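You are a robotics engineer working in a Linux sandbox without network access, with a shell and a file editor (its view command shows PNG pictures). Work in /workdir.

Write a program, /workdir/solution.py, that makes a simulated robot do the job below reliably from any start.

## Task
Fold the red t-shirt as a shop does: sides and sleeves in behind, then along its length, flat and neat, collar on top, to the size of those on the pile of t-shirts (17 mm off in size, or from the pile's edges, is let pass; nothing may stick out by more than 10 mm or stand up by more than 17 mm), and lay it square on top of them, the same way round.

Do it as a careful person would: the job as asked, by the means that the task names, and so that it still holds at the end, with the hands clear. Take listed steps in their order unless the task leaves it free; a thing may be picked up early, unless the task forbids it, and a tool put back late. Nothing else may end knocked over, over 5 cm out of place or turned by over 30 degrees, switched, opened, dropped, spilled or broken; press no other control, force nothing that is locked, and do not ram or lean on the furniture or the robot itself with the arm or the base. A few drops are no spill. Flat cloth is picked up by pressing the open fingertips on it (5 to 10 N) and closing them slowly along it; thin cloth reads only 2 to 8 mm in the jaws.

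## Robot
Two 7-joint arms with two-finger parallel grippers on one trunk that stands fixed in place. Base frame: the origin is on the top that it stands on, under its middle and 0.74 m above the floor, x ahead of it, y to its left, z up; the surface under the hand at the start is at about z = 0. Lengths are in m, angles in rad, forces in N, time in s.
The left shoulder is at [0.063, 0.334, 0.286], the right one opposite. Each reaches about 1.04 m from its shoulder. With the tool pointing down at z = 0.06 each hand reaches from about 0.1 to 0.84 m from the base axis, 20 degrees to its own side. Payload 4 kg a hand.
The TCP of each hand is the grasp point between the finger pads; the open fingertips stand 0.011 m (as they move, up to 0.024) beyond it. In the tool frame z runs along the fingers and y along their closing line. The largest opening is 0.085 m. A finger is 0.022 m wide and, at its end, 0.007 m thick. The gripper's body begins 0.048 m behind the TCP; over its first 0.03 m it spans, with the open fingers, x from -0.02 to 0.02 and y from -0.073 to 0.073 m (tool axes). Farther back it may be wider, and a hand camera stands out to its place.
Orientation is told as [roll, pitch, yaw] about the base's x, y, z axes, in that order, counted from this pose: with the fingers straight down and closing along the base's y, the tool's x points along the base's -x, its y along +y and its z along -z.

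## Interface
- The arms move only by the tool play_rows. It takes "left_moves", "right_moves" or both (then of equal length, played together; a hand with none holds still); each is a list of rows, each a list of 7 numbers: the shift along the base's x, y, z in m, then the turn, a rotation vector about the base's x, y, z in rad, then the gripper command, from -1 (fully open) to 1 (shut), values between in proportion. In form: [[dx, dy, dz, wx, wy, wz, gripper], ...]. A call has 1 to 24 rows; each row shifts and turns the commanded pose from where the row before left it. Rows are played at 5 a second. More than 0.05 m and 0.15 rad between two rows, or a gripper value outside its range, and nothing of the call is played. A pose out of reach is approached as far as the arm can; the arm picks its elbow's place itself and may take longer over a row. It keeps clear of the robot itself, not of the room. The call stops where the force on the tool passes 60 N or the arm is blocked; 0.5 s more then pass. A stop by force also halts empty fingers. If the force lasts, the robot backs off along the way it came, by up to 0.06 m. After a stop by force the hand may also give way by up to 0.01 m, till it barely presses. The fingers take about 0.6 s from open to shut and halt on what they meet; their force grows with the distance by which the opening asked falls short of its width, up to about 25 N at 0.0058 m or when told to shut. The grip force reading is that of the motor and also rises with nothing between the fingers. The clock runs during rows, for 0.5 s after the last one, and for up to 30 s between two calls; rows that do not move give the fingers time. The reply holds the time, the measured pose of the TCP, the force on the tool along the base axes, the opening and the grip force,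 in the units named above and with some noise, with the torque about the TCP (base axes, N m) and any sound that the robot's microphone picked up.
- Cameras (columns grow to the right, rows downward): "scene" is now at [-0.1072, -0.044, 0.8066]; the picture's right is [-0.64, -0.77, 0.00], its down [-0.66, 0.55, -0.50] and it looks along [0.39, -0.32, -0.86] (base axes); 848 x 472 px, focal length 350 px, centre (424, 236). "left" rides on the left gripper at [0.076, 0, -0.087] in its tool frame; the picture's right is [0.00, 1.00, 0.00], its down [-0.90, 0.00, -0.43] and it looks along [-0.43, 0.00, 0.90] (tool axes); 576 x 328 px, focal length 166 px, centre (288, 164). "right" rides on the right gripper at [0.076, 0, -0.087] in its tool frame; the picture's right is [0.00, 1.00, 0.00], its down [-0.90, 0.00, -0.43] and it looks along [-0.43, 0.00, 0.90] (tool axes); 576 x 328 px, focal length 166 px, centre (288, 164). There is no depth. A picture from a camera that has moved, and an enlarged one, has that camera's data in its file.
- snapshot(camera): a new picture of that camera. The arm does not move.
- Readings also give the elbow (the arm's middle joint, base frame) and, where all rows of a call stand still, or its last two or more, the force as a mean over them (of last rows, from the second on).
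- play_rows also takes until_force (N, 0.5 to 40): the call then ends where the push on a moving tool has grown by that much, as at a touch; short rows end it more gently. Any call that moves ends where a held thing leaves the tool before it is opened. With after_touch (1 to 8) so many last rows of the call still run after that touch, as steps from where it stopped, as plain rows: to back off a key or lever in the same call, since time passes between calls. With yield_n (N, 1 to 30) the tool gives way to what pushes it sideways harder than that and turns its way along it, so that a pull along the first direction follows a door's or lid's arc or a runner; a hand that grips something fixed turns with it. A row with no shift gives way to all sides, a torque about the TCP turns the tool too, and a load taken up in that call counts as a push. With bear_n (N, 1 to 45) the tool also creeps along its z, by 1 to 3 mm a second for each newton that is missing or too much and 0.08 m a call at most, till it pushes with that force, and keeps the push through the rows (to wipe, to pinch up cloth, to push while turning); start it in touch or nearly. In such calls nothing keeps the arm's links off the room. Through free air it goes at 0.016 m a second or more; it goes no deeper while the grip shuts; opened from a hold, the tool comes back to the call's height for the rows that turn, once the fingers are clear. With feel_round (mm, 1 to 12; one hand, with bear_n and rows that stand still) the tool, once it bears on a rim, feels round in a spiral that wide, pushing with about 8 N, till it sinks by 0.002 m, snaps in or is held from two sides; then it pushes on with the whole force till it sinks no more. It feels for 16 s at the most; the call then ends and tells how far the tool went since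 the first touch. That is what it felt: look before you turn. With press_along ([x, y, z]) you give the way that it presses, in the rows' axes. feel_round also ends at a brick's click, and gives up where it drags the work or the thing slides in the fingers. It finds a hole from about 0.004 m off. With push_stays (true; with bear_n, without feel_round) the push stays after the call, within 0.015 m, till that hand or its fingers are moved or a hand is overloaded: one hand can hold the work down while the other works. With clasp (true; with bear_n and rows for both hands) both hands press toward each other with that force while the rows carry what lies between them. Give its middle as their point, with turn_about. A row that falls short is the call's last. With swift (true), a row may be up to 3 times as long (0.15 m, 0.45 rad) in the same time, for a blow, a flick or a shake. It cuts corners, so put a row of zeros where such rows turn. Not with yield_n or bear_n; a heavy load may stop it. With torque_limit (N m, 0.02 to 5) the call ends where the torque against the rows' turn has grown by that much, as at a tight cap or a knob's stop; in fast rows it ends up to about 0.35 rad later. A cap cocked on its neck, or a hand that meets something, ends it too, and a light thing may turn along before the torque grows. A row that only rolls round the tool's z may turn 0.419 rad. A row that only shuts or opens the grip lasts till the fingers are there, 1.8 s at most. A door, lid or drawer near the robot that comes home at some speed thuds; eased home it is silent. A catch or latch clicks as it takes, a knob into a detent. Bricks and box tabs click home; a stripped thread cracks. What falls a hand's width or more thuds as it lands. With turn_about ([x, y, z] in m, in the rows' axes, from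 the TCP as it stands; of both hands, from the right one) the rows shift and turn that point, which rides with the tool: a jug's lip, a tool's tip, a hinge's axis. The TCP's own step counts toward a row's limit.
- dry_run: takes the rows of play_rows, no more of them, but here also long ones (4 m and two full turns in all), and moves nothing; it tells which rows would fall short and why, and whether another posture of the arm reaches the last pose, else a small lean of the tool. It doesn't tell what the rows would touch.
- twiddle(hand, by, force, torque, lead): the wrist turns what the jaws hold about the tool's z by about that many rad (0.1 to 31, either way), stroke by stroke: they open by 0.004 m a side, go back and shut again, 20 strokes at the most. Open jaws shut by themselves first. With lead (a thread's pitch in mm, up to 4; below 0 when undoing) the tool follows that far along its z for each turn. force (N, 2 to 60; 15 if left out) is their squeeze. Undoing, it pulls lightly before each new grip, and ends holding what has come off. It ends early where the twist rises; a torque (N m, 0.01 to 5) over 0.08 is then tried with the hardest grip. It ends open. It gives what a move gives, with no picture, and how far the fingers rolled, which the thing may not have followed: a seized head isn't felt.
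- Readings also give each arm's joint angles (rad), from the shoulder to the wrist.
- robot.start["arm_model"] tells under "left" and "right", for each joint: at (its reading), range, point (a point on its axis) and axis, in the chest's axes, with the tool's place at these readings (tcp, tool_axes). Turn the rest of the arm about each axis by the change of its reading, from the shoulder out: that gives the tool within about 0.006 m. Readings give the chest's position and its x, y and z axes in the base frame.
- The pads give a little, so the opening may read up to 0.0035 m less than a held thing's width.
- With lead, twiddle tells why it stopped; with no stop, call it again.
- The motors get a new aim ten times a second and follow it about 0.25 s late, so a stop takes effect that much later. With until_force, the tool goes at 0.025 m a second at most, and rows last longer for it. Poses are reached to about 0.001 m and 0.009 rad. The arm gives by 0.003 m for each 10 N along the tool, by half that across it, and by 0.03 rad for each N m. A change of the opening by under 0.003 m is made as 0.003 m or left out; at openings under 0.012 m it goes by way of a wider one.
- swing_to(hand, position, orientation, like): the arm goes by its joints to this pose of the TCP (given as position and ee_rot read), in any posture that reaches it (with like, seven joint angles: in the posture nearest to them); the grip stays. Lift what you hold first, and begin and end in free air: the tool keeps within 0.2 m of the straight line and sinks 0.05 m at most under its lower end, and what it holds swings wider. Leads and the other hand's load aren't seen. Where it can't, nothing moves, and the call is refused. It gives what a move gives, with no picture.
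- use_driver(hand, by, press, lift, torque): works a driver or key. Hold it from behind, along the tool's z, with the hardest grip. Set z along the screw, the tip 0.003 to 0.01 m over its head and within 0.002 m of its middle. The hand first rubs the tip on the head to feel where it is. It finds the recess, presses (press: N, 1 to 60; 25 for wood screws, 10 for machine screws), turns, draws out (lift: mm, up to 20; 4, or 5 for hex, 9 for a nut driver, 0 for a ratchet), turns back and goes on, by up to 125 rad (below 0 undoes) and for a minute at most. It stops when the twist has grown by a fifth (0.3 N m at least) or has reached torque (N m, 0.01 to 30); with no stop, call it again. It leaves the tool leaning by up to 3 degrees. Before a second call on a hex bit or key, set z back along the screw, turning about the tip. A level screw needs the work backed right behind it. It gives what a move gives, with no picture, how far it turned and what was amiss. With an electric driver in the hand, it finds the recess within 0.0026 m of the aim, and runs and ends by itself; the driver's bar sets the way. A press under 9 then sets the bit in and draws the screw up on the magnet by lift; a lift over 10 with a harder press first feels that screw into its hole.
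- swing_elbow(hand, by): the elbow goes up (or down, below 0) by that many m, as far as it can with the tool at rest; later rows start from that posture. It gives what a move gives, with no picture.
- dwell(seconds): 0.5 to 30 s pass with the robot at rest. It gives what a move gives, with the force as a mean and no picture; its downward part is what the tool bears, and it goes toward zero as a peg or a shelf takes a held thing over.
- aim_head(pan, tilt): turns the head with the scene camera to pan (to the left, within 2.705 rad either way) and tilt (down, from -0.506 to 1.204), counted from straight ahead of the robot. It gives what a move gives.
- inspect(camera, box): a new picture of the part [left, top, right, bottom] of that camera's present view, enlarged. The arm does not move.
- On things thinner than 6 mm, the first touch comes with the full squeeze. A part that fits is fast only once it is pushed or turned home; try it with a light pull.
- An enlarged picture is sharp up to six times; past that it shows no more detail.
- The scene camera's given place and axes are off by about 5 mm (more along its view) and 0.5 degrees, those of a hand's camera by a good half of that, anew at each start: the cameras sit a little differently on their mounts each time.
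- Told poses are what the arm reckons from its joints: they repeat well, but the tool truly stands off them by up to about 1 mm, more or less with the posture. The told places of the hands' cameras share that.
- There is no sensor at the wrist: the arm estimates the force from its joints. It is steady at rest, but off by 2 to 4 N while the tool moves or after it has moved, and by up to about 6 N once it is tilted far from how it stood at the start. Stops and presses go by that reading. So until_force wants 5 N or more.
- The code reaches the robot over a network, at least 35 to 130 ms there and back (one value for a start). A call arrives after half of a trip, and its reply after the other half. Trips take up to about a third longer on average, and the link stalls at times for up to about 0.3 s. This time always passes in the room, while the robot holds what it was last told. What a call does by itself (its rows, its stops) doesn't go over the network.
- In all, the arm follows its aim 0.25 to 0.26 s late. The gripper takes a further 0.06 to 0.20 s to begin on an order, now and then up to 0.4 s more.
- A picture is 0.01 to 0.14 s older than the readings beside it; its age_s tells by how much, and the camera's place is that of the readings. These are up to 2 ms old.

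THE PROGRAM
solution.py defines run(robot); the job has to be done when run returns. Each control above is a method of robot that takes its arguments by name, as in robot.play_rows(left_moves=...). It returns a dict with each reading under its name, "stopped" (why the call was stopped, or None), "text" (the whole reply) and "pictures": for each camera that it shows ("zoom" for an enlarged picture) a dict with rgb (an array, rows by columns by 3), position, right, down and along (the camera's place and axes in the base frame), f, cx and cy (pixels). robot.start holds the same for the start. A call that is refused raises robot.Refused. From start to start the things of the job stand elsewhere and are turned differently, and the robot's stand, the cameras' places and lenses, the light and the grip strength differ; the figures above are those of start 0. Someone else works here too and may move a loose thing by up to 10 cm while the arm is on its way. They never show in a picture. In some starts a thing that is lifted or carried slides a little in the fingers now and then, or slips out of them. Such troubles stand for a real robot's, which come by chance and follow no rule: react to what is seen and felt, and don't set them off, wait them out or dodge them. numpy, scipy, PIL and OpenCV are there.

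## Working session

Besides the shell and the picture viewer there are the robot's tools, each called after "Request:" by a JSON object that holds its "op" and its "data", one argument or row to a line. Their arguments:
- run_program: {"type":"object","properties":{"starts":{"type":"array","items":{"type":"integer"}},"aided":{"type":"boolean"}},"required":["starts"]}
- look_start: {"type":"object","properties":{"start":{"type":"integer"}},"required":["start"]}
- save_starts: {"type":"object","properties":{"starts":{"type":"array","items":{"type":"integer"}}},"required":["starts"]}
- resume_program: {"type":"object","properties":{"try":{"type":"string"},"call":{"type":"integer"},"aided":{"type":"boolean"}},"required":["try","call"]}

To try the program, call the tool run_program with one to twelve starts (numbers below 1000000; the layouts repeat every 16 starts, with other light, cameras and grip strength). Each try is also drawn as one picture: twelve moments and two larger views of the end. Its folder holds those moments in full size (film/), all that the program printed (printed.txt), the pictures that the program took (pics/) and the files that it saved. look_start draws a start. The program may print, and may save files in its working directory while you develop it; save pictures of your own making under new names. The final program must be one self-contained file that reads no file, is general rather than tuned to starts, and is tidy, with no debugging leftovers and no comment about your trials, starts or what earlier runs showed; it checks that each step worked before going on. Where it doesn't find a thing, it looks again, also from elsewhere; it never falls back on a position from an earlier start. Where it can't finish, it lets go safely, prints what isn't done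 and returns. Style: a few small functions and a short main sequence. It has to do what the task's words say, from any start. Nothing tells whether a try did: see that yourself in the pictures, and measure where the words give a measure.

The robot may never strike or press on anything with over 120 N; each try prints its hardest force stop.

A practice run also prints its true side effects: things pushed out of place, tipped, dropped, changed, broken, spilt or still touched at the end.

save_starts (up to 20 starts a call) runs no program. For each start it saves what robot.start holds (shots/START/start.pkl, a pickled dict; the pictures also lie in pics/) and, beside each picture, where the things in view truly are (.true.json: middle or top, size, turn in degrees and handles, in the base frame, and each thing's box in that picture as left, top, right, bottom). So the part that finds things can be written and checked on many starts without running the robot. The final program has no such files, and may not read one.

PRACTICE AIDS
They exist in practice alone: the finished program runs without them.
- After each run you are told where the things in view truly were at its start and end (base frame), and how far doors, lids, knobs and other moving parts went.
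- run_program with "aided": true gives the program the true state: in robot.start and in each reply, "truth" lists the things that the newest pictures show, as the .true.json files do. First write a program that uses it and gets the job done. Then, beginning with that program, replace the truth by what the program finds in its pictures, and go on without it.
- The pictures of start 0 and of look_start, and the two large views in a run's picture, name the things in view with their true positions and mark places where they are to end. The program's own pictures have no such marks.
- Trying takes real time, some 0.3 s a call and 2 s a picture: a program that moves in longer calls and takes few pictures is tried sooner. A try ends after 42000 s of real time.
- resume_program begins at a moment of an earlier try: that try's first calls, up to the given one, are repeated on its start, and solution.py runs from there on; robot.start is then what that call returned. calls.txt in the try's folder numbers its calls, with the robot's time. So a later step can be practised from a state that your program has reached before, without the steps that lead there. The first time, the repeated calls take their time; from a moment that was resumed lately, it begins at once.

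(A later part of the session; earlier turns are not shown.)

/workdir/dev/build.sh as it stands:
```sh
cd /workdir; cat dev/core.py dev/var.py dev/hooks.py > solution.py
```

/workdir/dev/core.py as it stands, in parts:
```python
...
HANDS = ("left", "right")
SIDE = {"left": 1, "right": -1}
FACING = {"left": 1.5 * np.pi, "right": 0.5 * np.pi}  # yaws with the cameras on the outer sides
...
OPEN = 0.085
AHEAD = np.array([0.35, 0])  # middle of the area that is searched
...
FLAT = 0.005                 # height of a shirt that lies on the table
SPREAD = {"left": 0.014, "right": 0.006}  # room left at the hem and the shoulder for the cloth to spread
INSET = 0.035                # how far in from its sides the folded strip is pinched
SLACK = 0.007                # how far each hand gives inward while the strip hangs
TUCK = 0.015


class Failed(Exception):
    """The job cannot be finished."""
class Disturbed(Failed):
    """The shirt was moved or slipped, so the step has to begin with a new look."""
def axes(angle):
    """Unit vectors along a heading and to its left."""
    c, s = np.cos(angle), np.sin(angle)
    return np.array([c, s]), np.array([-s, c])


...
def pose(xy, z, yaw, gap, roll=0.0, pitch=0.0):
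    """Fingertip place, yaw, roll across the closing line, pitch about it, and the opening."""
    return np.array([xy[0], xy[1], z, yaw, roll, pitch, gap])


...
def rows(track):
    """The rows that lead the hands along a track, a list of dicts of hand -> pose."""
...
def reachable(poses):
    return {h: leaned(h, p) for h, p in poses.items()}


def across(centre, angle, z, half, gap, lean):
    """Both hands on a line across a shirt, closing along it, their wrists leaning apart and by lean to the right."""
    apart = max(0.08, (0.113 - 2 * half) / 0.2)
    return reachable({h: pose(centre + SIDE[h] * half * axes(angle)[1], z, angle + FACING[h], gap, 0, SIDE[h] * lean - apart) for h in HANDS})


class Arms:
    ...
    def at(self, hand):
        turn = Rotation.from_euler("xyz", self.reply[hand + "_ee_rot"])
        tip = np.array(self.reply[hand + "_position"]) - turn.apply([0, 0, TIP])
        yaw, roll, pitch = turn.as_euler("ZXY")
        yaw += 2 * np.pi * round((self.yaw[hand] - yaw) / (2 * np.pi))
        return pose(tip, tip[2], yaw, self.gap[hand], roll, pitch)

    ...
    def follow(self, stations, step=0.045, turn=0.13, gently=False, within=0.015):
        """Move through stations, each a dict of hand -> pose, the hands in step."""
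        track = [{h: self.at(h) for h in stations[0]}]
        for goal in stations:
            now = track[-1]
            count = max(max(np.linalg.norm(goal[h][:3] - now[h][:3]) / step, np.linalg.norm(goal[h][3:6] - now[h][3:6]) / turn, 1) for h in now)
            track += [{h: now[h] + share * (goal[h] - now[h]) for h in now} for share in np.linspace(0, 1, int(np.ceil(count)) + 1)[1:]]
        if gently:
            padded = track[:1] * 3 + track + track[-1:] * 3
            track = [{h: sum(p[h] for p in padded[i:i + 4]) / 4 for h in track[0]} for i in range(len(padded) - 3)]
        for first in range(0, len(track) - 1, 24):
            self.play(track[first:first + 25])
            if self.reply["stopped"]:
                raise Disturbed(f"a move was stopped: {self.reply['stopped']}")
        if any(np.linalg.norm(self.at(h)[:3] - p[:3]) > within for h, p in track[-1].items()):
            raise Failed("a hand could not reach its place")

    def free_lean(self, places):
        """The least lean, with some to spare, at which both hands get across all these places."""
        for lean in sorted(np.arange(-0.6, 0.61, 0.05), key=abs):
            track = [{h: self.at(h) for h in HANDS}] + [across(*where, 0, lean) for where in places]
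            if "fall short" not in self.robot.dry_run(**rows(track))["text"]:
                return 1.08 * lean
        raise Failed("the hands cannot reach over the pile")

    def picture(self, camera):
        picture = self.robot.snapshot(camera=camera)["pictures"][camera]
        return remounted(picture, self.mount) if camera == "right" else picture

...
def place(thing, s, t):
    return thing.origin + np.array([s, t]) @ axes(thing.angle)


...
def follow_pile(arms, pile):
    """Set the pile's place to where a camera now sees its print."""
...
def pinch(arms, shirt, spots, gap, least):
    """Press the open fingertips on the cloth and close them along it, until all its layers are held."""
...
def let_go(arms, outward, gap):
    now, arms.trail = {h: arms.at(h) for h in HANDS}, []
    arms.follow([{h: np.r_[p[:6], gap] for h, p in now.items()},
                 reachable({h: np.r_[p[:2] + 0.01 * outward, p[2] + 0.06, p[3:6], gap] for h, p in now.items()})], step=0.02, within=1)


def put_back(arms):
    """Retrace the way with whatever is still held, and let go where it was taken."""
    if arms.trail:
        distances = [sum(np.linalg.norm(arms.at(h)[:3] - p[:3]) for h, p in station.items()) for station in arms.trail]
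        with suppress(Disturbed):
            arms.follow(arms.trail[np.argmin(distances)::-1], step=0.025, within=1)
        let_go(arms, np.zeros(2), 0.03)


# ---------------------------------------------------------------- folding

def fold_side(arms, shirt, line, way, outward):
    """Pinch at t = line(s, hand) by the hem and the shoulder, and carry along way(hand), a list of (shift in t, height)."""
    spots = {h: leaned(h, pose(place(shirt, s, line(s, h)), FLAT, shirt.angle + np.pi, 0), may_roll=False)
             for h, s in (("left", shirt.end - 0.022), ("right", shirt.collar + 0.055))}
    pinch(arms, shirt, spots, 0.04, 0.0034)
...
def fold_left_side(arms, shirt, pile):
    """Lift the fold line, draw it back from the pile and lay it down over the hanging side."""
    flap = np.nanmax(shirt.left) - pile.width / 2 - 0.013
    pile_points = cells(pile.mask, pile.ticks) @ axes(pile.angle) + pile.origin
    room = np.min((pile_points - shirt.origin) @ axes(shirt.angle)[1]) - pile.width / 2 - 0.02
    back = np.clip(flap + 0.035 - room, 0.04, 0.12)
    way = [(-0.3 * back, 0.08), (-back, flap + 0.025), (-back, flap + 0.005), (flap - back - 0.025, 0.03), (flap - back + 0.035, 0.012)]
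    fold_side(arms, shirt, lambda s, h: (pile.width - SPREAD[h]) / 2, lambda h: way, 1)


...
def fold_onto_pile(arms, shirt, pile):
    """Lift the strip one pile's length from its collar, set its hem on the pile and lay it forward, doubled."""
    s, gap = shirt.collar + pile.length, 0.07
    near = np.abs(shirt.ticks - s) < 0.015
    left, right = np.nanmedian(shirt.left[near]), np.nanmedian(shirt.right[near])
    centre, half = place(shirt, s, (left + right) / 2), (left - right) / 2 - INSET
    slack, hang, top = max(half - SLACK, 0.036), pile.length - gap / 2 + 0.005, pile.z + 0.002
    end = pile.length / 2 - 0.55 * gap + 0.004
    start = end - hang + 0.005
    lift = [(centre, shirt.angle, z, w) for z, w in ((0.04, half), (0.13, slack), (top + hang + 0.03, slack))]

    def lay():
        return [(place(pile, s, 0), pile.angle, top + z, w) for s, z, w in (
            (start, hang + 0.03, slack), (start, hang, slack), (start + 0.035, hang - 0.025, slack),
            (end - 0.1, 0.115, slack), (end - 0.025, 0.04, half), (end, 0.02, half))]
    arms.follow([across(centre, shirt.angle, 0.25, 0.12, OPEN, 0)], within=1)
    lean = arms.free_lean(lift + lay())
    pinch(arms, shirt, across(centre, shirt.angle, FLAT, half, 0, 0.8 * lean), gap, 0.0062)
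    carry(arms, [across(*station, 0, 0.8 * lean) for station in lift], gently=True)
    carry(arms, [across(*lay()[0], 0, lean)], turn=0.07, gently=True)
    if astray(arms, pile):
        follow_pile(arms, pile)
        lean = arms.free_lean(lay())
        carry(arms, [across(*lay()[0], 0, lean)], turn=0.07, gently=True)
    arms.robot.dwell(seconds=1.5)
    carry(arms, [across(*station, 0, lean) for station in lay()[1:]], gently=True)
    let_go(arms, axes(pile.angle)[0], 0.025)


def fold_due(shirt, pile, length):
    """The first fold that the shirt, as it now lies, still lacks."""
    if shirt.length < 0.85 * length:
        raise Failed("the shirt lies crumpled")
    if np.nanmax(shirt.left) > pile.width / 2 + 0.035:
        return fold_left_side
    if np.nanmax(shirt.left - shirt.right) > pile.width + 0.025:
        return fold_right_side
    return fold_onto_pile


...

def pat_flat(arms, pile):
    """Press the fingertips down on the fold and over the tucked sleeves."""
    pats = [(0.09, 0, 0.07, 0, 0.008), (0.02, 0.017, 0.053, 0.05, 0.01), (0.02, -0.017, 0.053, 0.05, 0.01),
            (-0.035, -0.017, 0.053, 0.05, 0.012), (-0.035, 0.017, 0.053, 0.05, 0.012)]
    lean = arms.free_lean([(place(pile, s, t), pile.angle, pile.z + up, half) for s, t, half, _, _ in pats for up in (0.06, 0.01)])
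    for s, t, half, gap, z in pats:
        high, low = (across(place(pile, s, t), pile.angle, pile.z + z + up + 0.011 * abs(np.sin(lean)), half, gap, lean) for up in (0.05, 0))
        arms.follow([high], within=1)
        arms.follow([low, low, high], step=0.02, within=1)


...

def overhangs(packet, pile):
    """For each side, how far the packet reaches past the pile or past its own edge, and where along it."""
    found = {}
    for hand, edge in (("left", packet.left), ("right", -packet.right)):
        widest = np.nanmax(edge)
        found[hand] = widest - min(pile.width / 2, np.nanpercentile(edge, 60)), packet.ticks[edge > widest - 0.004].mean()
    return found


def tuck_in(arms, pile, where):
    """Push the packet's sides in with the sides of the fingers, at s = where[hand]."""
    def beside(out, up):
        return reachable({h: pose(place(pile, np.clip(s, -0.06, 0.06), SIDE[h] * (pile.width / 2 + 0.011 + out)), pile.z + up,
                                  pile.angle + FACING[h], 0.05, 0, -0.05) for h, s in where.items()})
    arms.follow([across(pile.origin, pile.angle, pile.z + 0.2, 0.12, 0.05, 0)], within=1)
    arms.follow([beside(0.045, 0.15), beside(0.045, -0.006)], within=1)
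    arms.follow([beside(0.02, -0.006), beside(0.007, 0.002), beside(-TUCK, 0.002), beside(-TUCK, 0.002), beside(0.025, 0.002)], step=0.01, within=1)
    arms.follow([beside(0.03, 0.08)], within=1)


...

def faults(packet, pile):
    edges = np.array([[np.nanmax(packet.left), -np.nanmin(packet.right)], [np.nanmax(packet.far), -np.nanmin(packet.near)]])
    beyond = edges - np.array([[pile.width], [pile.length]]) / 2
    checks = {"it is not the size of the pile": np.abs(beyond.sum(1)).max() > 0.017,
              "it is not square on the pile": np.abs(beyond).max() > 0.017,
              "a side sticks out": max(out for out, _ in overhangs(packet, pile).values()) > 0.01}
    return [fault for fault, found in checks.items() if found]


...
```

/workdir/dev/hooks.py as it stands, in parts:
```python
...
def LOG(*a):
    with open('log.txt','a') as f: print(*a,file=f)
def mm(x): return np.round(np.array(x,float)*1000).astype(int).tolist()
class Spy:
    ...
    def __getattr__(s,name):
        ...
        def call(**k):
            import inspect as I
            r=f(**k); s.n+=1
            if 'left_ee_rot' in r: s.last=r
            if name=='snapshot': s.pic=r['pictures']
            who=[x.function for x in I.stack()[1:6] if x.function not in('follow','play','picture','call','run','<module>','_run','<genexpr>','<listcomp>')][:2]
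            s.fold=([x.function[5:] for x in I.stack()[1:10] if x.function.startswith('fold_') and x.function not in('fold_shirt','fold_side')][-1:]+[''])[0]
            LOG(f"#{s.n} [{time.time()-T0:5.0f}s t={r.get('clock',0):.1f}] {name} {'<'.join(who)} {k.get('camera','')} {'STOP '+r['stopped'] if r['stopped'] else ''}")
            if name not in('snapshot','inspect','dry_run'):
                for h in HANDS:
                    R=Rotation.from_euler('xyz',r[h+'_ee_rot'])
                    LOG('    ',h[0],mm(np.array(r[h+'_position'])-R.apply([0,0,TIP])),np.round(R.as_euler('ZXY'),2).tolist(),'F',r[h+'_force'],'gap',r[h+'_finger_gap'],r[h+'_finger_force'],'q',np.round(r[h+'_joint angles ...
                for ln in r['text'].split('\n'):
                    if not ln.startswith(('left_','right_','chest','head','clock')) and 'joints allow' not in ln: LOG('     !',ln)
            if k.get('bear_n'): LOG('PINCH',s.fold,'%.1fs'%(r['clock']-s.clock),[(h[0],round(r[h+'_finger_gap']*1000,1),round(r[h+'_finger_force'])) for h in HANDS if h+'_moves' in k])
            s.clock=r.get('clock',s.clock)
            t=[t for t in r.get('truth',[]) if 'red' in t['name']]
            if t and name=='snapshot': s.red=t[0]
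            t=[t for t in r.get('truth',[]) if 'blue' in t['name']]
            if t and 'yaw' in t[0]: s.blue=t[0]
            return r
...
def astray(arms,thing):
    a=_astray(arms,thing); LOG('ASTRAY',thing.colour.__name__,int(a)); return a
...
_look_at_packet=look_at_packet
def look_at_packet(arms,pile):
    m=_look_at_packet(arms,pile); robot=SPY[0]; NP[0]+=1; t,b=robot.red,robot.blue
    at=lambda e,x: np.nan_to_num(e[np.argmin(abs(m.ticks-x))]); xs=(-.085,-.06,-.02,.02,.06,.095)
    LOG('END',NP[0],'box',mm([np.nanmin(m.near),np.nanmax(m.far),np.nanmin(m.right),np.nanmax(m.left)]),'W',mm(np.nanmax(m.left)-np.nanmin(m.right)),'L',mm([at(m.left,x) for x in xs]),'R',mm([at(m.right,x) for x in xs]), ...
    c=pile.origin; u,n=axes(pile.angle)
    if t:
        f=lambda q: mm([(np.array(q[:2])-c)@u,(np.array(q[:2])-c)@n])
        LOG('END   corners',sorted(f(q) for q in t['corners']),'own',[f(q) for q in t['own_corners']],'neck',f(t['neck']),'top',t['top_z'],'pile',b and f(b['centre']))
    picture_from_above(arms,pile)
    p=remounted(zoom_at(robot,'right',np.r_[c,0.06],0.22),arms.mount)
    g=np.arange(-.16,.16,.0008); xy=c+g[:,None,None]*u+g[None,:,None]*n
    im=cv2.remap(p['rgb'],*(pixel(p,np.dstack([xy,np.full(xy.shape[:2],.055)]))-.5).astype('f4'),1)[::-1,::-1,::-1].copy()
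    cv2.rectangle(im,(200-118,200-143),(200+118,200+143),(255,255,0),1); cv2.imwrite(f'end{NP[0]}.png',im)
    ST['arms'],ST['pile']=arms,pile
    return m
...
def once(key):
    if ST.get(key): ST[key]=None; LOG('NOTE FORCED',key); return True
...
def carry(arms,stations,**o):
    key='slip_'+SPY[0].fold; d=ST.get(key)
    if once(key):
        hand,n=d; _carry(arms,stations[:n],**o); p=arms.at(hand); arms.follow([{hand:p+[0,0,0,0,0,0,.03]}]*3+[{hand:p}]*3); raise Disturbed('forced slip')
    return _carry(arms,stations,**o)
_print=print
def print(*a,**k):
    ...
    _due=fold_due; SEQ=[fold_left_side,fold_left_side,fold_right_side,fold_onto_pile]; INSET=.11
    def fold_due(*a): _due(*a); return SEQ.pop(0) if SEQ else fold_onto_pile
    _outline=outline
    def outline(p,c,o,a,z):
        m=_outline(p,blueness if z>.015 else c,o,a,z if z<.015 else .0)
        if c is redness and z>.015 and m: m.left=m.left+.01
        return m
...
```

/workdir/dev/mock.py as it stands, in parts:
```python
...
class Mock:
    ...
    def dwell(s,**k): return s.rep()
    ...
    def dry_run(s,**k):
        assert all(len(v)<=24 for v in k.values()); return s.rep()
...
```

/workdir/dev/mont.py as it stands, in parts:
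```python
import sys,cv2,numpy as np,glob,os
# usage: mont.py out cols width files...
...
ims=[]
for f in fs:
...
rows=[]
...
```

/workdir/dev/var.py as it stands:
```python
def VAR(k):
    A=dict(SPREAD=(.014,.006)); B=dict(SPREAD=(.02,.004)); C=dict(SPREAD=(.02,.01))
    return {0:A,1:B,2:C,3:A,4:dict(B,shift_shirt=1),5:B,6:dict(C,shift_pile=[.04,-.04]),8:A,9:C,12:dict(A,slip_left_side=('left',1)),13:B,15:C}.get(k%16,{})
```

View /tmp/m.png

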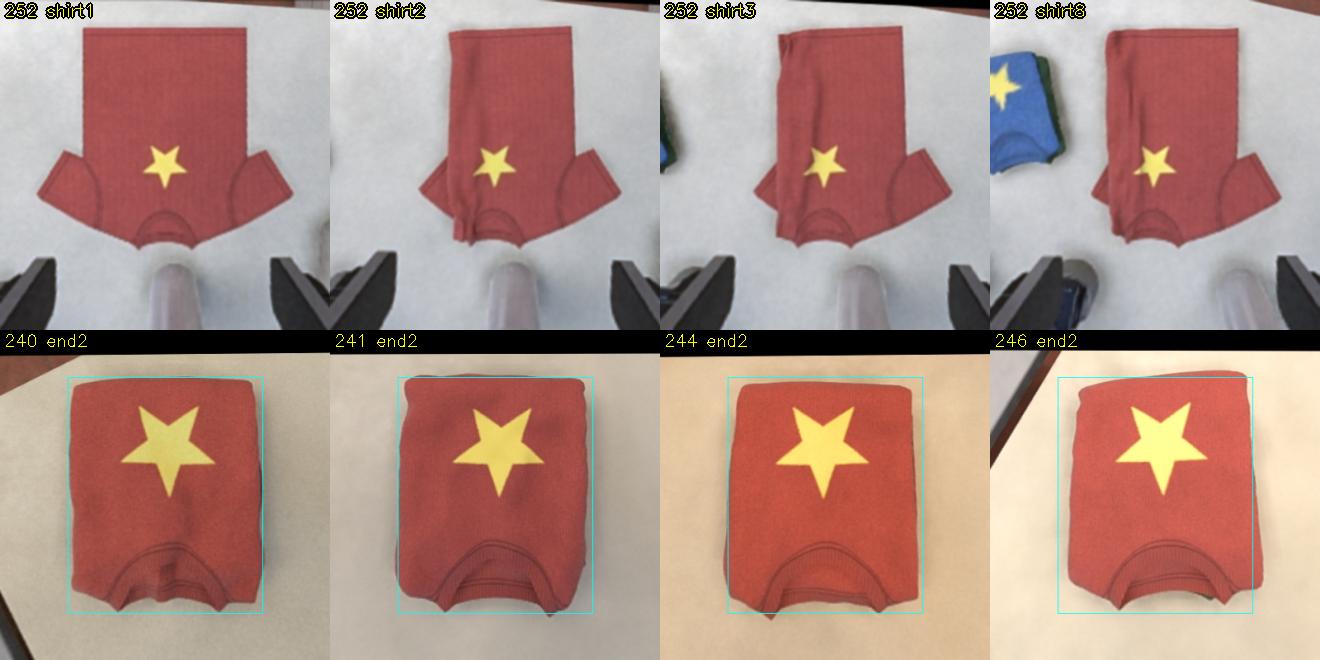

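```bash
cd /workdir && cp dev/core.py dev/core_022.py && python - <<'E'
s=open('dev/core.py').read()
def rep(a,b):
    global s
    assert s.count(a)==1,(s.count(a),a)
    s=s.replace(a,b)
def cut(a,b,new):
    global s
    i=s.index(a); j=s.index(b,i) if b else len(s)
    s=s[:i]+new+s[j:]
rep('SPREAD = {"left": 0.014, "right": 0.006}','SPREAD = {"left": 0.018, "right": 0.012}')
rep('TUCK = 0.015\n','')
rep('''    return reachable({h: pose(centre + SIDE[h] * half * axes(angle)[1], z, angle + FACING[h], gap, 0, SIDE[h] * lean - apart) for h in HANDS})''',
'''    return {h: pose(centre + SIDE[h] * half * axes(angle)[1], z, angle + FACING[h], gap, 0, SIDE[h] * lean - apart) for h in HANDS}''')
rep('raise Failed("a hand could not reach its place")','raise Disturbed("a hand could not reach its place")')
cut('    def free_lean','    def picture','''    def free_lean(self, places):
        """The least lean, with some to spare, at which both hands get across all these places."""
        for lean in sorted(np.arange(-12, 13) * 0.05, key=abs):
            track = [{h: self.at(h) for h in HANDS}] + [across(*where, lean=lean) for where in places]
            if "fall short" not in self.robot.dry_run(**rows(track))["text"]:
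                return lean + 0.06 * np.sign(lean)
        raise Failed("the hands cannot reach over the pile")

''')
rep('def across(centre, angle, z, half, gap, lean):','def across(centre, angle, z, half, gap=0.0, lean=0.0):')
cut('def put_back','# ---------------------------------------------------------------- folding','''def put_back(arms):
    """Retrace the way with whatever is still held, and let go where it was taken."""
    distances = [sum(np.linalg.norm(arms.at(h)[:3] - p[:3]) for h, p in station.items()) for station in arms.trail]
    if distances:
        with suppress(Disturbed):
            arms.follow(arms.trail[np.argmin(distances)::-1], step=0.025, within=1)
    let_go(arms, np.zeros(2), 0.03)


def stand_by(arms, centre, angle):
    """Both hands high and well apart, turned to work across a shirt."""
    arms.follow([reachable(across(centre, angle, 0.25, 0.12, OPEN))], within=1)


''')
rep('flap = np.nanmax(shirt.left) - pile.width / 2 - 0.013','flap = np.nanmax(np.abs([shirt.left, shirt.right])) - pile.width / 2 - 0.013')
rep('lambda s, h: (pile.width - SPREAD[h]) / 2,','lambda s, h: (pile.width - SPREAD[h]) / 2 - 0.002,')
cut('    arms.follow([across(centre, shirt.angle, 0.25','def fold_due','''    stand_by(arms, centre, shirt.angle)
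    lean = arms.free_lean([(centre, shirt.angle, FLAT, half)] + lift + lay())
    pinch(arms, shirt, reachable(across(centre, shirt.angle, FLAT, half, lean=0.8 * lean)), gap, 0.0062)
    carry(arms, [reachable(across(*where, lean=0.8 * lean)) for where in lift], gently=True)
    carry(arms, [across(*lay()[0], lean=lean)], turn=0.07, gently=True)
    if astray(arms, pile):
        follow_pile(arms, pile)
        lean = arms.free_lean(lay())
        carry(arms, [across(*lay()[0], lean=lean)], turn=0.07, gently=True)
    arms.robot.dwell(seconds=1.5)
    carry(arms, [across(*where, lean=lean) for where in lay()[1:]], gently=True)
    let_go(arms, axes(pile.angle)[0], 0.025)


''')
rep('if shirt.length < 0.85 * length:','if shirt.length < 0.85 * length or np.nanmedian(shirt.left - shirt.right) < 0.75 * pile.width:')
cut('def pat_flat','def look_at_packet','''def touch_up(arms, pile, strokes, step):
    """Move both hands across the packet through (s, t, height over the pile, half their distance, opening), then away."""
    lean = arms.free_lean([(place(pile, s, t), pile.angle, pile.z + up, half, gap) for s, t, up, half, gap in dict.fromkeys(strokes)])
    stations = [across(place(pile, s, t), pile.angle, pile.z + up + 0.011 * abs(np.sin(lean)), half, gap, lean) for s, t, up, half, gap in strokes]
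    arms.follow(stations[:1])
    arms.follow(stations[1:], step=step)
    stand_by(arms, AHEAD, pile.angle)


def pat_flat(arms, pile):
    """Press the fingertips down on the fold and over the tucked sleeves."""
    pats = [(0.09, 0, 0.008, 0.07, 0), (0.02, 0.017, 0.01, 0.053, 0.05), (0.02, -0.017, 0.01, 0.053, 0.05),
            (-0.035, -0.017, 0.012, 0.053, 0.05), (-0.035, 0.017, 0.012, 0.053, 0.05)]
    touch_up(arms, pile, [(s, t, z + up, half, gap) for s, t, z, half, gap in pats for up in (0.05, 0, 0, 0.05)], 0.02)


def tuck_in(arms, pile, packet):
    """Push both sides of the packet in, just above the pile, where it is widest."""
    width = packet.left - packet.right
    s = np.clip(packet.ticks[width > np.nanmax(width) - 0.004].mean(), -0.06, 0.06)
    way = [(0.1, 0.045), (0.001, 0.04), (0.001, 0.018), (0.009, 0.008), (0.009, -0.015), (0.009, -0.015), (0.009, 0.025), (0.08, 0.03)]
    stand_by(arms, AHEAD, pile.angle)
    touch_up(arms, pile, [(s, 0, up, pile.width / 2 + 0.011 + out, 0.05) for up, out in way], 0.01)


''')
cut('def overhangs','def faults','''def overhangs(packet, pile):
    """How far each side reaches past the pile's edge, or past the packet's own where that lies further in."""
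    return np.array([np.nanmax(edge) - min(pile.width / 2, np.nanpercentile(edge, 60)) for edge in (packet.left, -packet.right)])


def neaten(arms, pile):
    """Pat the packet flat and tuck in what sticks out; return its outline."""
    pat_flat(arms, pile)
    packet = look_at_packet(arms, pile)
    for _ in range(2):
        out = overhangs(packet, pile)
        if out.max() < 0.0095 and out.sum() < 0.015:
            break
        tuck_in(arms, pile, packet)
        packet = look_at_packet(arms, pile)
    return packet


''')
rep('max(out for out, _ in overhangs(packet, pile).values()) > 0.01','overhangs(packet, pile).max() > 0.01')
open('dev/core.py','w').write(s)
h=open('dev/hooks.py').read()
h=h.replace("mm([v[0] for v in overhangs(m,pile).values()])","mm(overhangs(m,pile))")
h=h.replace("if name=='snapshot': s.pic=r['pictures']","if name=='snapshot': s.pic=r['pictures']\n            if name=='dry_run': LOG('   dry',r['text'][:130]); return r")
h=h.replace("_print=print","""_ov=overhangs
def overhangs(packet,pile):
    import inspect as I
    return _ov(packet,pile)+(.01 if I.stack()[1].function=='neaten' and once('tuck') else 0)
_print=print""")
open('dev/hooks.py','w').write(h)
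open('dev/var.py','w').write('''def VAR(k):
    return {262:dict(tuck=1),265:dict(tuck=1),268:dict(slip_left_side=('left',1)),266:dict(slip_right_side=('right',2)),267:dict(slip_onto_pile=('left',2)),261:dict(tuck=1),258:dict(tuck=1),296:dict(SLACK=.01)}.get(k,{})
''')
E
bash dev/build.sh; python dev/mock.py 5 8
```

```text
Not done: the shirt is folded on the pile, but a side sticks out
5 done t=157
Not done: the shirt is folded on the pile, but a side sticks out
8 done t=162
```

Request:
{"op": "run_program", "data": {
  "starts": [258,259,261,262,263,264,265,266,267,268,280,296],
  "aided": true
}}

```text
start 258: the program ran to its end; ended at 171 s after 97 calls; force stops 0; side effects: none; picture: runs/023_start258/film.png
truly, at the start (base frame, m): red t-shirt middle [0.345, -0.289, 0.002], its own corners (two of the hem, then the upper outer ends) [[0.589, -0.435, 0.002], [0.562, -0.103, 0.002], [0.21, -0.047, 0.003], [0.252, -0.55, 0.003]], the middle of its top edge [0.143, -0.306, 0.002], 100% lying open; folded blue t-shirt middle [0.335, 0.178, 0.031], turned 119.0 degrees; folded green t-shirt middle [0.329, 0.174, 0.01], turned 117.0 degrees
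truly, at the end (base frame, m): red t-shirt middle [0.344, 0.185, 0.054], its own corners (two of the hem, then the upper outer ends) [[0.286, 0.1, 0.047], [0.245, 0.155, 0.049], [0.312, 0.171, 0.046], [0.285, 0.18, 0.055]], the middle of its top edge [0.236, 0.147, 0.049], 26% lying open; label feeder middle [0.389, 0.63, 0.038], turned 90.0 degrees; green tea box middle [0.49, 0.754, 0.022], turned 93.0 degrees; folded blue t-shirt middle [0.335, 0.178, 0.031], turned 119.0 degrees; folded green t-shirt middle [0.329, 0.174, 0.01], turned 117.0 degrees
Done: the shirt lies folded on the pile

start 259: the program ran to its end; ended at 145 s after 70 calls; force stops 0; side effects: none; picture: runs/023_start259/film.png
truly, at the start (base frame, m): red t-shirt middle [0.351, -0.307, 0.002], its own corners (two of the hem, then the upper outer ends) [[0.569, -0.49, 0.002], [0.594, -0.158, 0.002], [0.256, -0.046, 0.003], [0.217, -0.549, 0.003]], the middle of its top edge [0.149, -0.291, 0.002], 100% lying open; folded blue t-shirt middle [0.486, 0.166, 0.031], turned 99.0 degrees; folded green t-shirt middle [0.475, 0.155, 0.01], turned 96.0 degrees
truly, at the end (base frame, m): red t-shirt middle [0.492, 0.166, 0.055], its own corners (two of the hem, then the upper outer ends) [[0.401, 0.129, 0.047], [0.401, 0.156, 0.046], [0.453, 0.135, 0.05], [0.455, 0.189, 0.056]], the middle of its top edge [0.391, 0.151, 0.043], 25% lying open; folded blue t-shirt middle [0.486, 0.166, 0.031], turned 99.0 degrees; folded green t-shirt middle [0.475, 0.155, 0.01], turned 96.0 degrees
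Done: the shirt lies folded on the pile

start 261: the program ran to its end; ended at 171 s after 83 calls; force stops 0; side effects: none; picture: runs/023_start261/film.png
truly, at the start (base frame, m): red t-shirt middle [0.404, -0.284, 0.002], its own corners (two of the hem, then the upper outer ends) [[0.606, -0.485, 0.002], [0.659, -0.156, 0.002], [0.331, -0.017, 0.003], [0.251, -0.515, 0.003]], the middle of its top edge [0.204, -0.252, 0.002], 100% lying open; folded blue t-shirt middle [0.491, 0.138, 0.031], turned 109.0 degrees; folded green t-shirt middle [0.482, 0.128, 0.01], turned 107.0 degrees; white wash basket middle [0.12, -0.73, 0.033], turned 90.0 degrees
truly, at the end (base frame, m): red t-shirt middle [0.498, 0.138, 0.055], its own corners (two of the hem, then the upper outer ends) [[0.429, 0.077, 0.046], [0.422, 0.106, 0.046], [0.464, 0.102, 0.051], [0.453, 0.146, 0.06]], the middle of its top edge [0.396, 0.1, 0.043], 27% lying open; label feeder middle [0.439, 0.63, 0.038], turned 90.0 degrees; folded blue t-shirt middle [0.491, 0.138, 0.031], turned 109.0 degrees; folded green t-shirt middle [0.482, 0.128, 0.01], turned 107.0 degrees
Done: the shirt lies folded on the pile

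start 262: the program ran to its end; ended at 197 s after 112 calls; force stops 0; side effects: none; picture: runs/023_start262/film.png
truly, at the start (base frame, m): red t-shirt middle [0.335, -0.296, 0.002], its own corners (two of the hem, then the upper outer ends) [[0.578, -0.444, 0.002], [0.553, -0.112, 0.002], [0.202, -0.053, 0.003], [0.239, -0.556, 0.003]], the middle of its top edge [0.133, -0.311, 0.002], 100% lying open; folded blue t-shirt middle [0.368, 0.201, 0.031], turned 120.0 degrees; folded green t-shirt middle [0.362, 0.196, 0.01], turned 118.0 degrees
truly, at the end (base frame, m): red t-shirt middle [0.379, 0.202, 0.055], its own corners (two of the hem, then the upper outer ends) [[0.331, 0.125, 0.043], [0.294, 0.153, 0.047], [0.361, 0.16, 0.05], [0.325, 0.205, 0.055]], the middle of its top edge [0.274, 0.162, 0.051], 26% lying open; folded blue t-shirt middle [0.368, 0.201, 0.031], turned 120.0 degrees; folded green t-shirt middle [0.362, 0.196, 0.01], turned 118.0 degrees
Not done: the shirt is folded on the pile, but a side sticks out

start 263: the program ran to its end; ended at 199 s after 96 calls; force stops 0; side effects: none; picture: runs/023_start263/film.png
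truly, at the start (base frame, m): red t-shirt middle [0.342, -0.296, 0.002], its own corners (two of the hem, then the upper outer ends) [[0.592, -0.433, 0.002], [0.552, -0.103, 0.002], [0.198, -0.059, 0.003], [0.258, -0.56, 0.002]], the middle of its top edge [0.14, -0.32, 0.002], 100% lying open; folded blue t-shirt middle [0.385, 0.173, 0.031], turned 92.0 degrees; folded green t-shirt middle [0.375, 0.168, 0.01], turned 90.0 degrees
truly, at the end (base frame, m): red t-shirt middle [0.394, 0.17, 0.054], its own corners (two of the hem, then the upper outer ends) [[0.312, 0.124, 0.046], [0.296, 0.162, 0.05], [0.337, 0.114, 0.059], [0.35, 0.192, 0.055]], the middle of its top edge [0.283, 0.167, 0.043], 26% lying open; label feeder middle [0.389, 0.63, 0.038], turned 90.0 degrees; folded blue t-shirt middle [0.385, 0.173, 0.031], turned 92.0 degrees; folded green t-shirt middle [0.375, 0.168, 0.01], turned 90.0 degrees
Not done: the shirt is folded on the pile, but a side sticks out

start 264: the program ran to its end; ended at 158 s after 136 calls; force stops 0; side effects: none; picture: runs/023_start264/film.png
truly, at the start (base frame, m): red t-shirt middle [0.355, -0.166, 0.002], its own corners (two of the hem, then the upper outer ends) [[0.64, -0.148, 0.002], [0.429, 0.11, 0.002], [0.107, -0.043, 0.003], [0.426, -0.433, 0.003]], the middle of its top edge [0.198, -0.294, 0.002], 100% lying open; white wash basket middle [0.495, -0.679, 0.033], turned 135.0 degrees
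truly, at the end (base frame, m): red t-shirt middle [0.187, 0.223, 0.055], its own corners (two of the hem, then the upper outer ends) [[0.168, 0.144, 0.051], [0.111, 0.206, 0.047], [0.19, 0.183, 0.047], [0.128, 0.214, 0.056]], the middle of its top edge [0.11, 0.135, 0.043], 27% lying open; folded blue t-shirt middle [0.179, 0.203, 0.031], turned 140.0 degrees; folded green t-shirt middle [0.176, 0.189, 0.01], turned 138.0 degrees
Not done: the hands cannot reach over the pile

start 265: the program ran to its end; ended at 168 s after 95 calls; force stops 0; side effects: none; picture: runs/023_start265/film.png
truly, at the start (base frame, m): red t-shirt middle [0.368, -0.26, 0.002], its own corners (two of the hem, then the upper outer ends) [[0.588, -0.441, 0.002], [0.61, -0.109, 0.002], [0.27, 0.0, 0.003], [0.237, -0.504, 0.003]], the middle of its top edge [0.165, -0.246, 0.002], 100% lying open; folded blue t-shirt middle [0.341, 0.177, 0.031], turned 123.0 degrees; folded green t-shirt middle [0.336, 0.172, 0.01], turned 120.0 degrees
truly, at the end (base frame, m): red t-shirt middle [0.347, 0.179, 0.054], its own corners (two of the hem, then the upper outer ends) [[0.275, 0.108, 0.048], [0.276, 0.136, 0.057], [0.327, 0.138, 0.051], [0.303, 0.192, 0.057]], the middle of its top edge [0.255, 0.123, 0.043], 25% lying open; label feeder middle [0.389, 0.63, 0.038], turned 90.0 degrees; green tea box middle [0.49, 0.754, 0.022], turned 93.0 degrees; folded blue t-shirt middle [0.341, 0.177, 0.031], turned 123.0 degrees; folded green t-shirt middle [0.336, 0.172, 0.01], turned 120.0 degrees
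Done: the shirt lies folded on the pile

start 266: the program ran to its end; ended at 194 s after 98 calls; force stops 0; side effects: none; picture: runs/023_start266/film.png
truly, at the start (base frame, m): red t-shirt middle [0.365, -0.29, 0.002], its own corners (two of the hem, then the upper outer ends) [[0.602, -0.449, 0.002], [0.59, -0.116, 0.002], [0.242, -0.042, 0.003], [0.259, -0.546, 0.003]], the middle of its top edge [0.162, -0.297, 0.002], 100% lying open; folded blue t-shirt middle [0.366, 0.137, 0.031], turned 80.0 degrees; folded green t-shirt middle [0.357, 0.14, 0.01], turned 78.0 degrees
truly, at the end (base frame, m): red t-shirt middle [0.383, 0.126, 0.056], its own corners (two of the hem, then the upper outer ends) [[0.275, 0.086, 0.043], [0.309, 0.173, 0.051], [0.34, 0.148, 0.055], [0.333, 0.048, 0.041]], the middle of its top edge [0.274, 0.141, 0.052], 25% lying open; label feeder middle [0.389, 0.63, 0.038], turned 90.0 degrees; fudge box middle [0.325, 0.754, 0.016], turned 86.0 degrees; folded blue t-shirt middle [0.366, 0.137, 0.031], turned 80.0 degrees
Looking again: forced slip
Not done: the shirt is folded on the pile, but a side sticks out

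start 267: the program ran to its end; ended at 132 s after 57 calls; force stops 0; side effects: none; picture: runs/023_start267/film.png
truly, at the start (base frame, m): red t-shirt middle [0.367, -0.323, 0.002], its own corners (two of the hem, then the upper outer ends) [[0.563, -0.53, 0.002], [0.625, -0.202, 0.002], [0.301, -0.054, 0.003], [0.207, -0.549, 0.003]], the middle of its top edge [0.168, -0.285, 0.002], 100% lying open; folded blue t-shirt middle [0.485, 0.136, 0.031], turned 90.0 degrees; folded green t-shirt middle [0.475, 0.134, 0.01], turned 87.0 degrees
truly, at the end (base frame, m): red t-shirt middle [0.402, -0.181, 0.017], its own corners (two of the hem, then the upper outer ends) [[0.528, -0.226, 0.002], [0.526, -0.175, 0.002], [0.378, -0.241, 0.002], [0.397, -0.145, 0.005]], the middle of its top edge [0.29, -0.159, 0.002], 28% lying open; folded blue t-shirt middle [0.485, 0.136, 0.031], turned 90.0 degrees; folded green t-shirt middle [0.475, 0.134, 0.01], turned 87.0 degrees
Looking again: forced slip
Not done: the shirt lies crumpled

start 268: the program ran to its end; ended at 183 s after 87 calls; force stops 0; side effects: none; picture: runs/023_start268/film.png
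truly, at the start (base frame, m): red t-shirt middle [0.35, -0.293, 0.002], its own corners (two of the hem, then the upper outer ends) [[0.592, -0.444, 0.002], [0.57, -0.112, 0.002], [0.219, -0.049, 0.003], [0.252, -0.553, 0.003]], the middle of its top edge [0.147, -0.307, 0.002], 100% lying open; folded blue t-shirt middle [0.31, 0.196, 0.031], turned 115.0 degrees; folded green t-shirt middle [0.303, 0.19, 0.01], turned 113.0 degrees
truly, at the end (base frame, m): red t-shirt middle [0.324, 0.201, 0.058], its own corners (two of the hem, then the upper outer ends) [[0.282, 0.133, 0.048], [0.231, 0.178, 0.046], [0.311, 0.16, 0.053], [0.27, 0.211, 0.061]], the middle of its top edge [0.214, 0.153, 0.043], 27% lying open; label feeder middle [0.389, 0.63, 0.038], turned 90.0 degrees; green tea box middle [0.49, 0.754, 0.022], turned 93.0 degrees; folded blue t-shirt middle [0.31, 0.196, 0.031], turned 115.0 degrees; folded green t-shirt middle [0.303, 0.19, 0.01], turned 113.0 degrees
Looking again: forced slip
Done: the shirt lies folded on the pile

start 280: the program ran to its end; ended at 91 s after 68 calls; force stops 0; side effects: none; picture: runs/023_start280/film.png
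truly, at the start (base frame, m): red t-shirt middle [0.355, -0.166, 0.002], its own corners (two of the hem, then the upper outer ends) [[0.64, -0.148, 0.002], [0.429, 0.11, 0.002], [0.107, -0.043, 0.003], [0.426, -0.433, 0.003]], the middle of its top edge [0.198, -0.294, 0.002], 100% lying open; white wash basket middle [0.495, -0.679, 0.033], turned 135.0 degrees
truly, at the end (base frame, m): red t-shirt middle [0.263, -0.053, 0.007], its own corners (two of the hem, then the upper outer ends) [[0.454, 0.082, 0.002], [0.424, 0.109, 0.001], [0.214, -0.181, 0.001], [0.16, -0.108, 0.005]], the middle of its top edge [0.119, -0.185, 0.002], 49% lying open; folded blue t-shirt middle [0.179, 0.203, 0.031], turned 140.0 degrees; folded green t-shirt middle [0.176, 0.189, 0.01], turned 138.0 degrees
Not done: the hands cannot reach over the pile

start 296: the program ran to its end; ended at 162 s after 136 calls; force stops 0; side effects: none; picture: runs/023_start296/film.png
truly, at the start (base frame, m): red t-shirt middle [0.355, -0.166, 0.002], its own corners (two of the hem, then the upper outer ends) [[0.64, -0.148, 0.002], [0.429, 0.11, 0.002], [0.107, -0.043, 0.003], [0.426, -0.433, 0.003]], the middle of its top edge [0.198, -0.294, 0.002], 100% lying open; white wash basket middle [0.495, -0.679, 0.033], turned 135.0 degrees; folded blue t-shirt middle [0.179, 0.203, 0.031], turned 140.0 degrees; folded green t-shirt middle [0.176, 0.189, 0.01], turned 138.0 degrees
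truly, at the end (base frame, m): red t-shirt middle [0.184, 0.212, 0.054], its own corners (two of the hem, then the upper outer ends) [[0.163, 0.122, 0.046], [0.109, 0.148, 0.046], [0.188, 0.16, 0.05], [0.141, 0.188, 0.055]], the middle of its top edge [0.115, 0.128, 0.043], 27% lying open; folded blue t-shirt middle [0.179, 0.203, 0.031], turned 140.0 degrees; folded green t-shirt middle [0.176, 0.189, 0.01], turned 138.0 degrees
Not done: the hands cannot reach over the pile
```

```bash
cd /workdir && bash dev/sum.sh 023 | grep -v PRINT; python dev/mont.py /tmp/m.png 4 330 $(for k in 258 259 261 262 263 264 265 266 268 296; do echo runs/023_start$k/end1.png; done) runs/023_start26{2,3}/end3.png; grep -h "dry" runs/023_start280/log.txt | grep -v "#" | cut -c1-140 | tail -25
```

```text
2582{tuck:1} PILE [[0,0],1.3] [181,222,36] 0/0/0/0/ 3.6,4.4|4.0,4.0|8.4,7.6|
  strip s [-165,281] L [85,81,77,79,79,77] R [-87,-89,-87,-89,-89,-89] hem -28 12 top 0.028
  1 box [-113,117,-97,99] W 196 L [97,99,95,91,87,83] R [-83,-97,-95,-93,-83,-83] over [9,7] hem [-82,-43],[-90,28] neck [-101,24] top 0.074 pile [0,0]
  2 box [-113,117,-97,91] W 188 L [89,89,87,89,87,83] R [-83,-97,-95,-93,-83,-83] over [2,7] hem [-82,-43],[-90,25] neck [-102,23] top 0.074 pile [0,0]
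      1 LEAN 0.11
      1 LEAN 0.36
      1 NOTE FORCED tuck
2593{} PILE [[1,0],0.4] [181,220,39] 0/0/0/0/ 5.3,3.6|3.6,4.4|8.4,8.4|
  strip s [-161,281] L [83,81,85,85,85,83] R [-89,-85,-83,-83,-83,-85] hem -22 12 top 0.025
  1 box [-111,109,-87,89] W 176 L [89,89,87,85,85,83] R [-87,-87,-87,-85,-83,-81] over [2,2] hem [-90,-22],[-86,4] neck [-97,1] top 0.076 pile [-1,0]
2615{tuck:1} PILE [[0,0],1.1] [180,222,38] 0/0/0/0/ 4.1,4.4|4.4,4.8|8.5,8.1|
  strip s [-159,281] L [85,81,81,81,81,83] R [-87,-83,-83,-83,-85,-83] hem -18 13 top 0.025
  1 box [-117,113,-99,87] W 186 L [87,87,85,87,85,83] R [-89,-97,-97,-93,-85,-79] over [0,9] hem [-79,-38],[-76,-6] neck [-103,-4] top 0.075 pile [0,0]
  2 box [-117,113,-93,87] W 180 L [87,83,85,87,85,83] R [-87,-93,-91,-93,-85,-79] over [2,3] hem [-79,-36],[-76,-6] neck [-102,-3] top 0.076 pile [0,0]
      1 NOTE FORCED tuck
2626{tuck:1} PILE [[2,0],1.0] [178,218,34] 0/0/0/0/ 3.7,3.9|4.4,3.9|8.7,8.5|
  strip s [-161,279] L [81,77,73,75,75,73] R [-87,-87,-85,-87,-87,-89] hem -22 7 top 0.028
  1 box [-113,113,-107,91] W 198 L [89,89,89,83,83,79] R [-89,-103,-101,-93,-85,-81] over [4,18] hem [-72,-49],[-91,-4] neck [-102,14] top 0.076 pile [-2,0]
  2 box [-113,111,-103,85] W 188 L [85,85,83,85,83,79] R [-85,-101,-89,-91,-83,-79] over [0,14] hem [-73,-46],[-90,-3] neck [-103,15] top 0.077 pile [-2,0]
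  3 box [-113,113,-103,85] W 188 L [83,83,81,85,83,79] R [-83,-99,-89,-91,-83,-79] over [2,14] hem [-73,-46],[-90,-3] neck [-103,15] top 0.077 pile [-2,0]
      2 LEAN 0.26
      1 NOTE FORCED tuck
2637{} PILE [[0,1],1.3] [180,220,42] 0/0/0/0/ 3.5,3.5|4.1,4.1|8.1,8.1|
  strip s [-161,279] L [83,81,83,85,83,83] R [-87,-85,-79,-79,-79,-75] hem -34 15 top 0.028
  1 box [-113,115,-101,93] W 194 L [93,91,87,85,81,77] R [-89,-91,-101,-91,-79,-77] over [6,12] hem [-76,-45],[-90,-7] neck [-103,-2] top 0.072 pile [0,-1]
  2 box [-113,117,-99,93] W 192 L [93,89,87,83,81,77] R [-87,-87,-99,-87,-79,-77] over [8,12] hem [-76,-45],[-90,-7] neck [-103,-1] top 0.074 pile [0,-1]
  3 box [-113,117,-99,93] W 192 L [93,89,85,85,81,77] R [-87,-89,-99,-87,-79,-77] over [8,12] hem [-76,-45],[-90,-7] neck [-103,-1] top 0.074 pile [0,-1]
2648{} PILE [[0,-1],0.5] [183,222,34] 0/0/0/0/ 4.3,4.3|4.1,4.3|8.8,8.0|
  strip s [-161,281] L [85,85,83,85,85,83] R [-85,-87,-85,-87,-87,-85] hem -23 12 top 0.025
  1 box [-109,125,-93,105] W 198 L [89,101,103,93,91,87] R [-77,-89,-91,-91,-83,-81] over [13,4] hem [-53,-28],[-41,55] neck [-97,11] top 0.08 pile [0,1]
      1      ! left hand out of reach,approached as far as the arm can: row 17 (row 17: joint 7 at its end (1 is at the shoulder); short by 0.013 m and 0.07 rad)
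      1      ! left hand out of reach,approached as far as the arm can: row 18 (row 18: joint 7 at its end (1 is at the shoulder); short by 0.011 m and 0.052 rad)
      1 LEAN 0.51
      1 LEAN 0.56
2659{tuck:1} PILE [[0,-2],0.5] [179,218,37] 0/0/0/0/ 3.5,3.9|3.5,3.9|9.0,6.6|
  strip s [-161,278] L [81,79,81,83,83,81] R [-87,-85,-85,-85,-85,-85] hem -24 13 top 0.025
  1 box [-115,107,-89,89] W 178 L [87,89,87,85,83,77] R [-83,-89,-87,-83,-83,-81] over [4,4] hem [-94,-20],[-77,3] neck [-102,4] top 0.075 pile [0,2]
  2 box [-117,107,-89,85] W 174 L [85,85,83,85,83,77] R [-85,-89,-89,-83,-81,-81] over [2,4] hem [-93,-20],[-77,3] neck [-102,4] top 0.075 pile [0,2]
      1 LEAN 0.36
      1 NOTE FORCED tuck
26610{slip_right_side:(right,2)} PILE [[1,0],0.7] [182,222,34] 0/0/0/0/ 4.1,4.3|3.6,4.1|7.7,8.4|
  strip s [-167,271] L [59,67,75,79,83,87] R [-65,-123,-79,-73,-75,-85] hem -45 11 top 0.035
  1 box [-109,123,-97,89] W 186 L [75,83,85,83,75,75] R [-87,-89,-95,-91,-85,-81] over [8,8] hem [-83,-65],[-63,27] neck [-92,-12] top 0.084 pile [-1,0]
  2 box [-109,123,-99,85] W 184 L [73,83,85,81,75,75] R [-85,-85,-93,-91,-85,-81] over [6,14] hem [-83,-65],[-63,26] neck [-93,-11] top 0.084 pile [-1,0]
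  3 box [-107,123,-99,85] W 184 L [73,83,85,79,75,75] R [-83,-87,-91,-91,-83,-81] over [6,14] hem [-83,-65],[-63,26] neck [-93,-11] top 0.084 pile [-1,0]
      1 NOTE FORCED slip_right_side
26711{slip_onto_pile:(left,2)} PILE [[-1,-1],0.2] [179,220,35] 0/0/0/ 3.2,4.0|4.0,4.3|7.6,7.6|
  strip s [-83,171] L [91,87,79,81,85,85] R [-73,-81,-81,-85,-89,-89] hem -27 23 top 0.061
      1 NOTE FORCED slip_onto_pile
26812{slip_left_side:(left,1)} PILE [[1,-1],1.3] [180,222,41] 0/0/0/0/0/ 3.6,3.6|4.0,4.3|4.0,4.0|4.7,7.2|
  strip s [-155,283] L [77,77,75,79,77,77] R [-101,-93,-89,-87,-87,-85] hem -21 3 top 0.039
  1 box [-113,119,-95,97] W 192 L [87,97,95,87,87,85] R [-93,-95,-95,-85,-79,-77] over [8,6] hem [-54,-43],[-80,20] neck [-106,5] top 0.087 pile [-1,1]
      1 LEAN 0.16
      1 NOTE FORCED slip_left_side
2808{} PILE [[1,0],0.8] [182,222,36] 0/0/ 3.8,3.5|3.8,4.8|
  strip s [-159,281] L [87,85,85,87,89,87] R [-89,-87,-85,-85,-85,-85] hem -19 21 top 0.025
      1      ! left hand out of reach,approached as far as the arm can: row 17 (row 17: joint 7 at its end (1 is at the shoulder); short by 0.012 m and 0.07 rad)
2968{SLACK:0.01} PILE [[1,-1],0.6] [180,218,37] 0/0/0/0/ 4.0,5.1|4.8,5.1|8.0,8.0|
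  strip s [-159,281] L [87,85,83,85,85,83] R [-81,-81,-81,-83,-85,-85] hem -18 16 top 0.025
  1 box [-111,113,-97,103] W 200 L [101,101,95,91,87,83] R [-91,-97,-95,-85,-81,-81] over [13,7] hem [-74,-39],[-88,20] neck [-100,2] top 0.074 pile [-1,1]
      1 LEAN 0.51
      1 LEAN 0.56
   dry left hand would fall short: row 1, 7, 8, 9, 10 (row 1: joint 7 at its end (1 is at the shoulder); short by 0.246 m and 0.192 rad; 
   dry left hand would fall short: row 1, 7, 8, 9, 10 (row 1: joint 7 at its end (1 is at the shoulder); short by 0.246 m and 0.209 rad; 
   dry left hand would fall short: row 1, 7, 8, 9, 10 (row 1: joint 7 at its end (1 is at the shoulder); short by 0.246 m and 0.192 rad; 
   dry left hand would fall short: row 1, 7, 8, 9, 10 (row 1: joint 7 at its end (1 is at the shoulder); short by 0.246 m and 0.227 rad; 
   dry left hand would fall short: row 1, 7, 8, 9, 10 (row 1: joint 7 at its end (1 is at the shoulder); short by 0.246 m and 0.209 rad; 
   dry left hand would fall short: row 1, 7, 8, 9, 10 (row 1: joint 7 at its end (1 is at the shoulder); short by 0.246 m and 0.244 rad; 
   dry left hand would fall short: row 7, 8, 9, 10 (row 7: the arm would meet the robot's body; short by 0.011 m and 0.0 rad; no clear po
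   dry left hand would fall short: row 1, 7, 8, 9, 10 (row 1: joint 7 at its end (1 is at the shoulder); short by 0.246 m and 0.279 rad; 
   dry left hand would fall short: row 8, 9, 10 (row 8: the arm would meet the robot's body; short by 0.074 m and 0.0 rad; no clear postu
   dry left hand would fall short: row 1, 5, 7, 8, 9, 10 (row 1: joint 7 at its end (1 is at the shoulder); short by 0.246 m and 0.314 ra
   dry left hand would fall short: row 8, 9, 10 (row 8: the arm would meet the robot's body; short by 0.06 m and 0.0 rad; no clear postur
   dry left hand would fall short: row 1, 5, 7, 8, 9, 10 (row 1: joint 7 at its end (1 is at the shoulder); short by 0.246 m and 0.349 ra
   dry left hand would fall short: row 1, 8, 9, 10 (row 1: joint 7 at its end (1 is at the shoulder); short by 0.251 m and 0.349 rad; no 
   dry left hand would fall short: row 1, 5, 6, 7, 8, 9, 10 (row 1: joint 7 at its end (1 is at the shoulder); short by 0.236 m and 0.367
   dry left hand would fall short: row 1, 8, 9, 10 (row 1: joint 7 at its end (1 is at the shoulder); short by 0.253 m and 0.384 rad; ano
   dry left hand would fall short: row 1, 7, 8, 9, 10 (row 1: joint 7 at its end (1 is at the shoulder); short by 0.236 m and 0.419 rad; 
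   dry left hand would fall short: row 1, 8, 9, 10 (row 1: joint 7 at its end (1 is at the shoulder); short by 0.253 m and 0.436 rad; ano
   dry left hand would fall short: row 1, 2, 3, 7, 8, 9, 10 (row 1: joint 7 at its end (1 is at the shoulder); short by 0.257 m and 0.506
   dry left hand would fall short: row 1 (row 1: joint 7 at its end (1 is at the shoulder); short by 0.254 m and 0.471 rad; another postu
   dry left hand would fall short: row 1, 2, 3, 7, 8, 9, 10 (row 1: joint 7 at its end (1 is at the shoulder); short by 0.258 m and 0.541
   dry left hand would fall short: row 1 (row 1: joint 7 at its end (1 is at the shoulder); short by 0.255 m and 0.506 rad; another postu
   dry left hand would fall short: row 1, 2, 3, 7, 8, 9, 10 (row 1: joint 7 at its end (1 is at the shoulder); short by 0.258 m and 0.593
   dry left hand would fall short: row 1 (row 1: joint 7 at its end (1 is at the shoulder); short by 0.257 m and 0.559 rad; another postu
   dry left hand would fall short: row 1, 2, 3, 4, 7, 8, 9, 10 (row 1: joint 7 at its end (1 is at the shoulder); short by 0.258 m and 0.
   dry left hand would fall short: row 1 (row 1: joint 7 at its end (1 is at the shoulder); short by 0.258 m and 0.611 rad; another postu
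```

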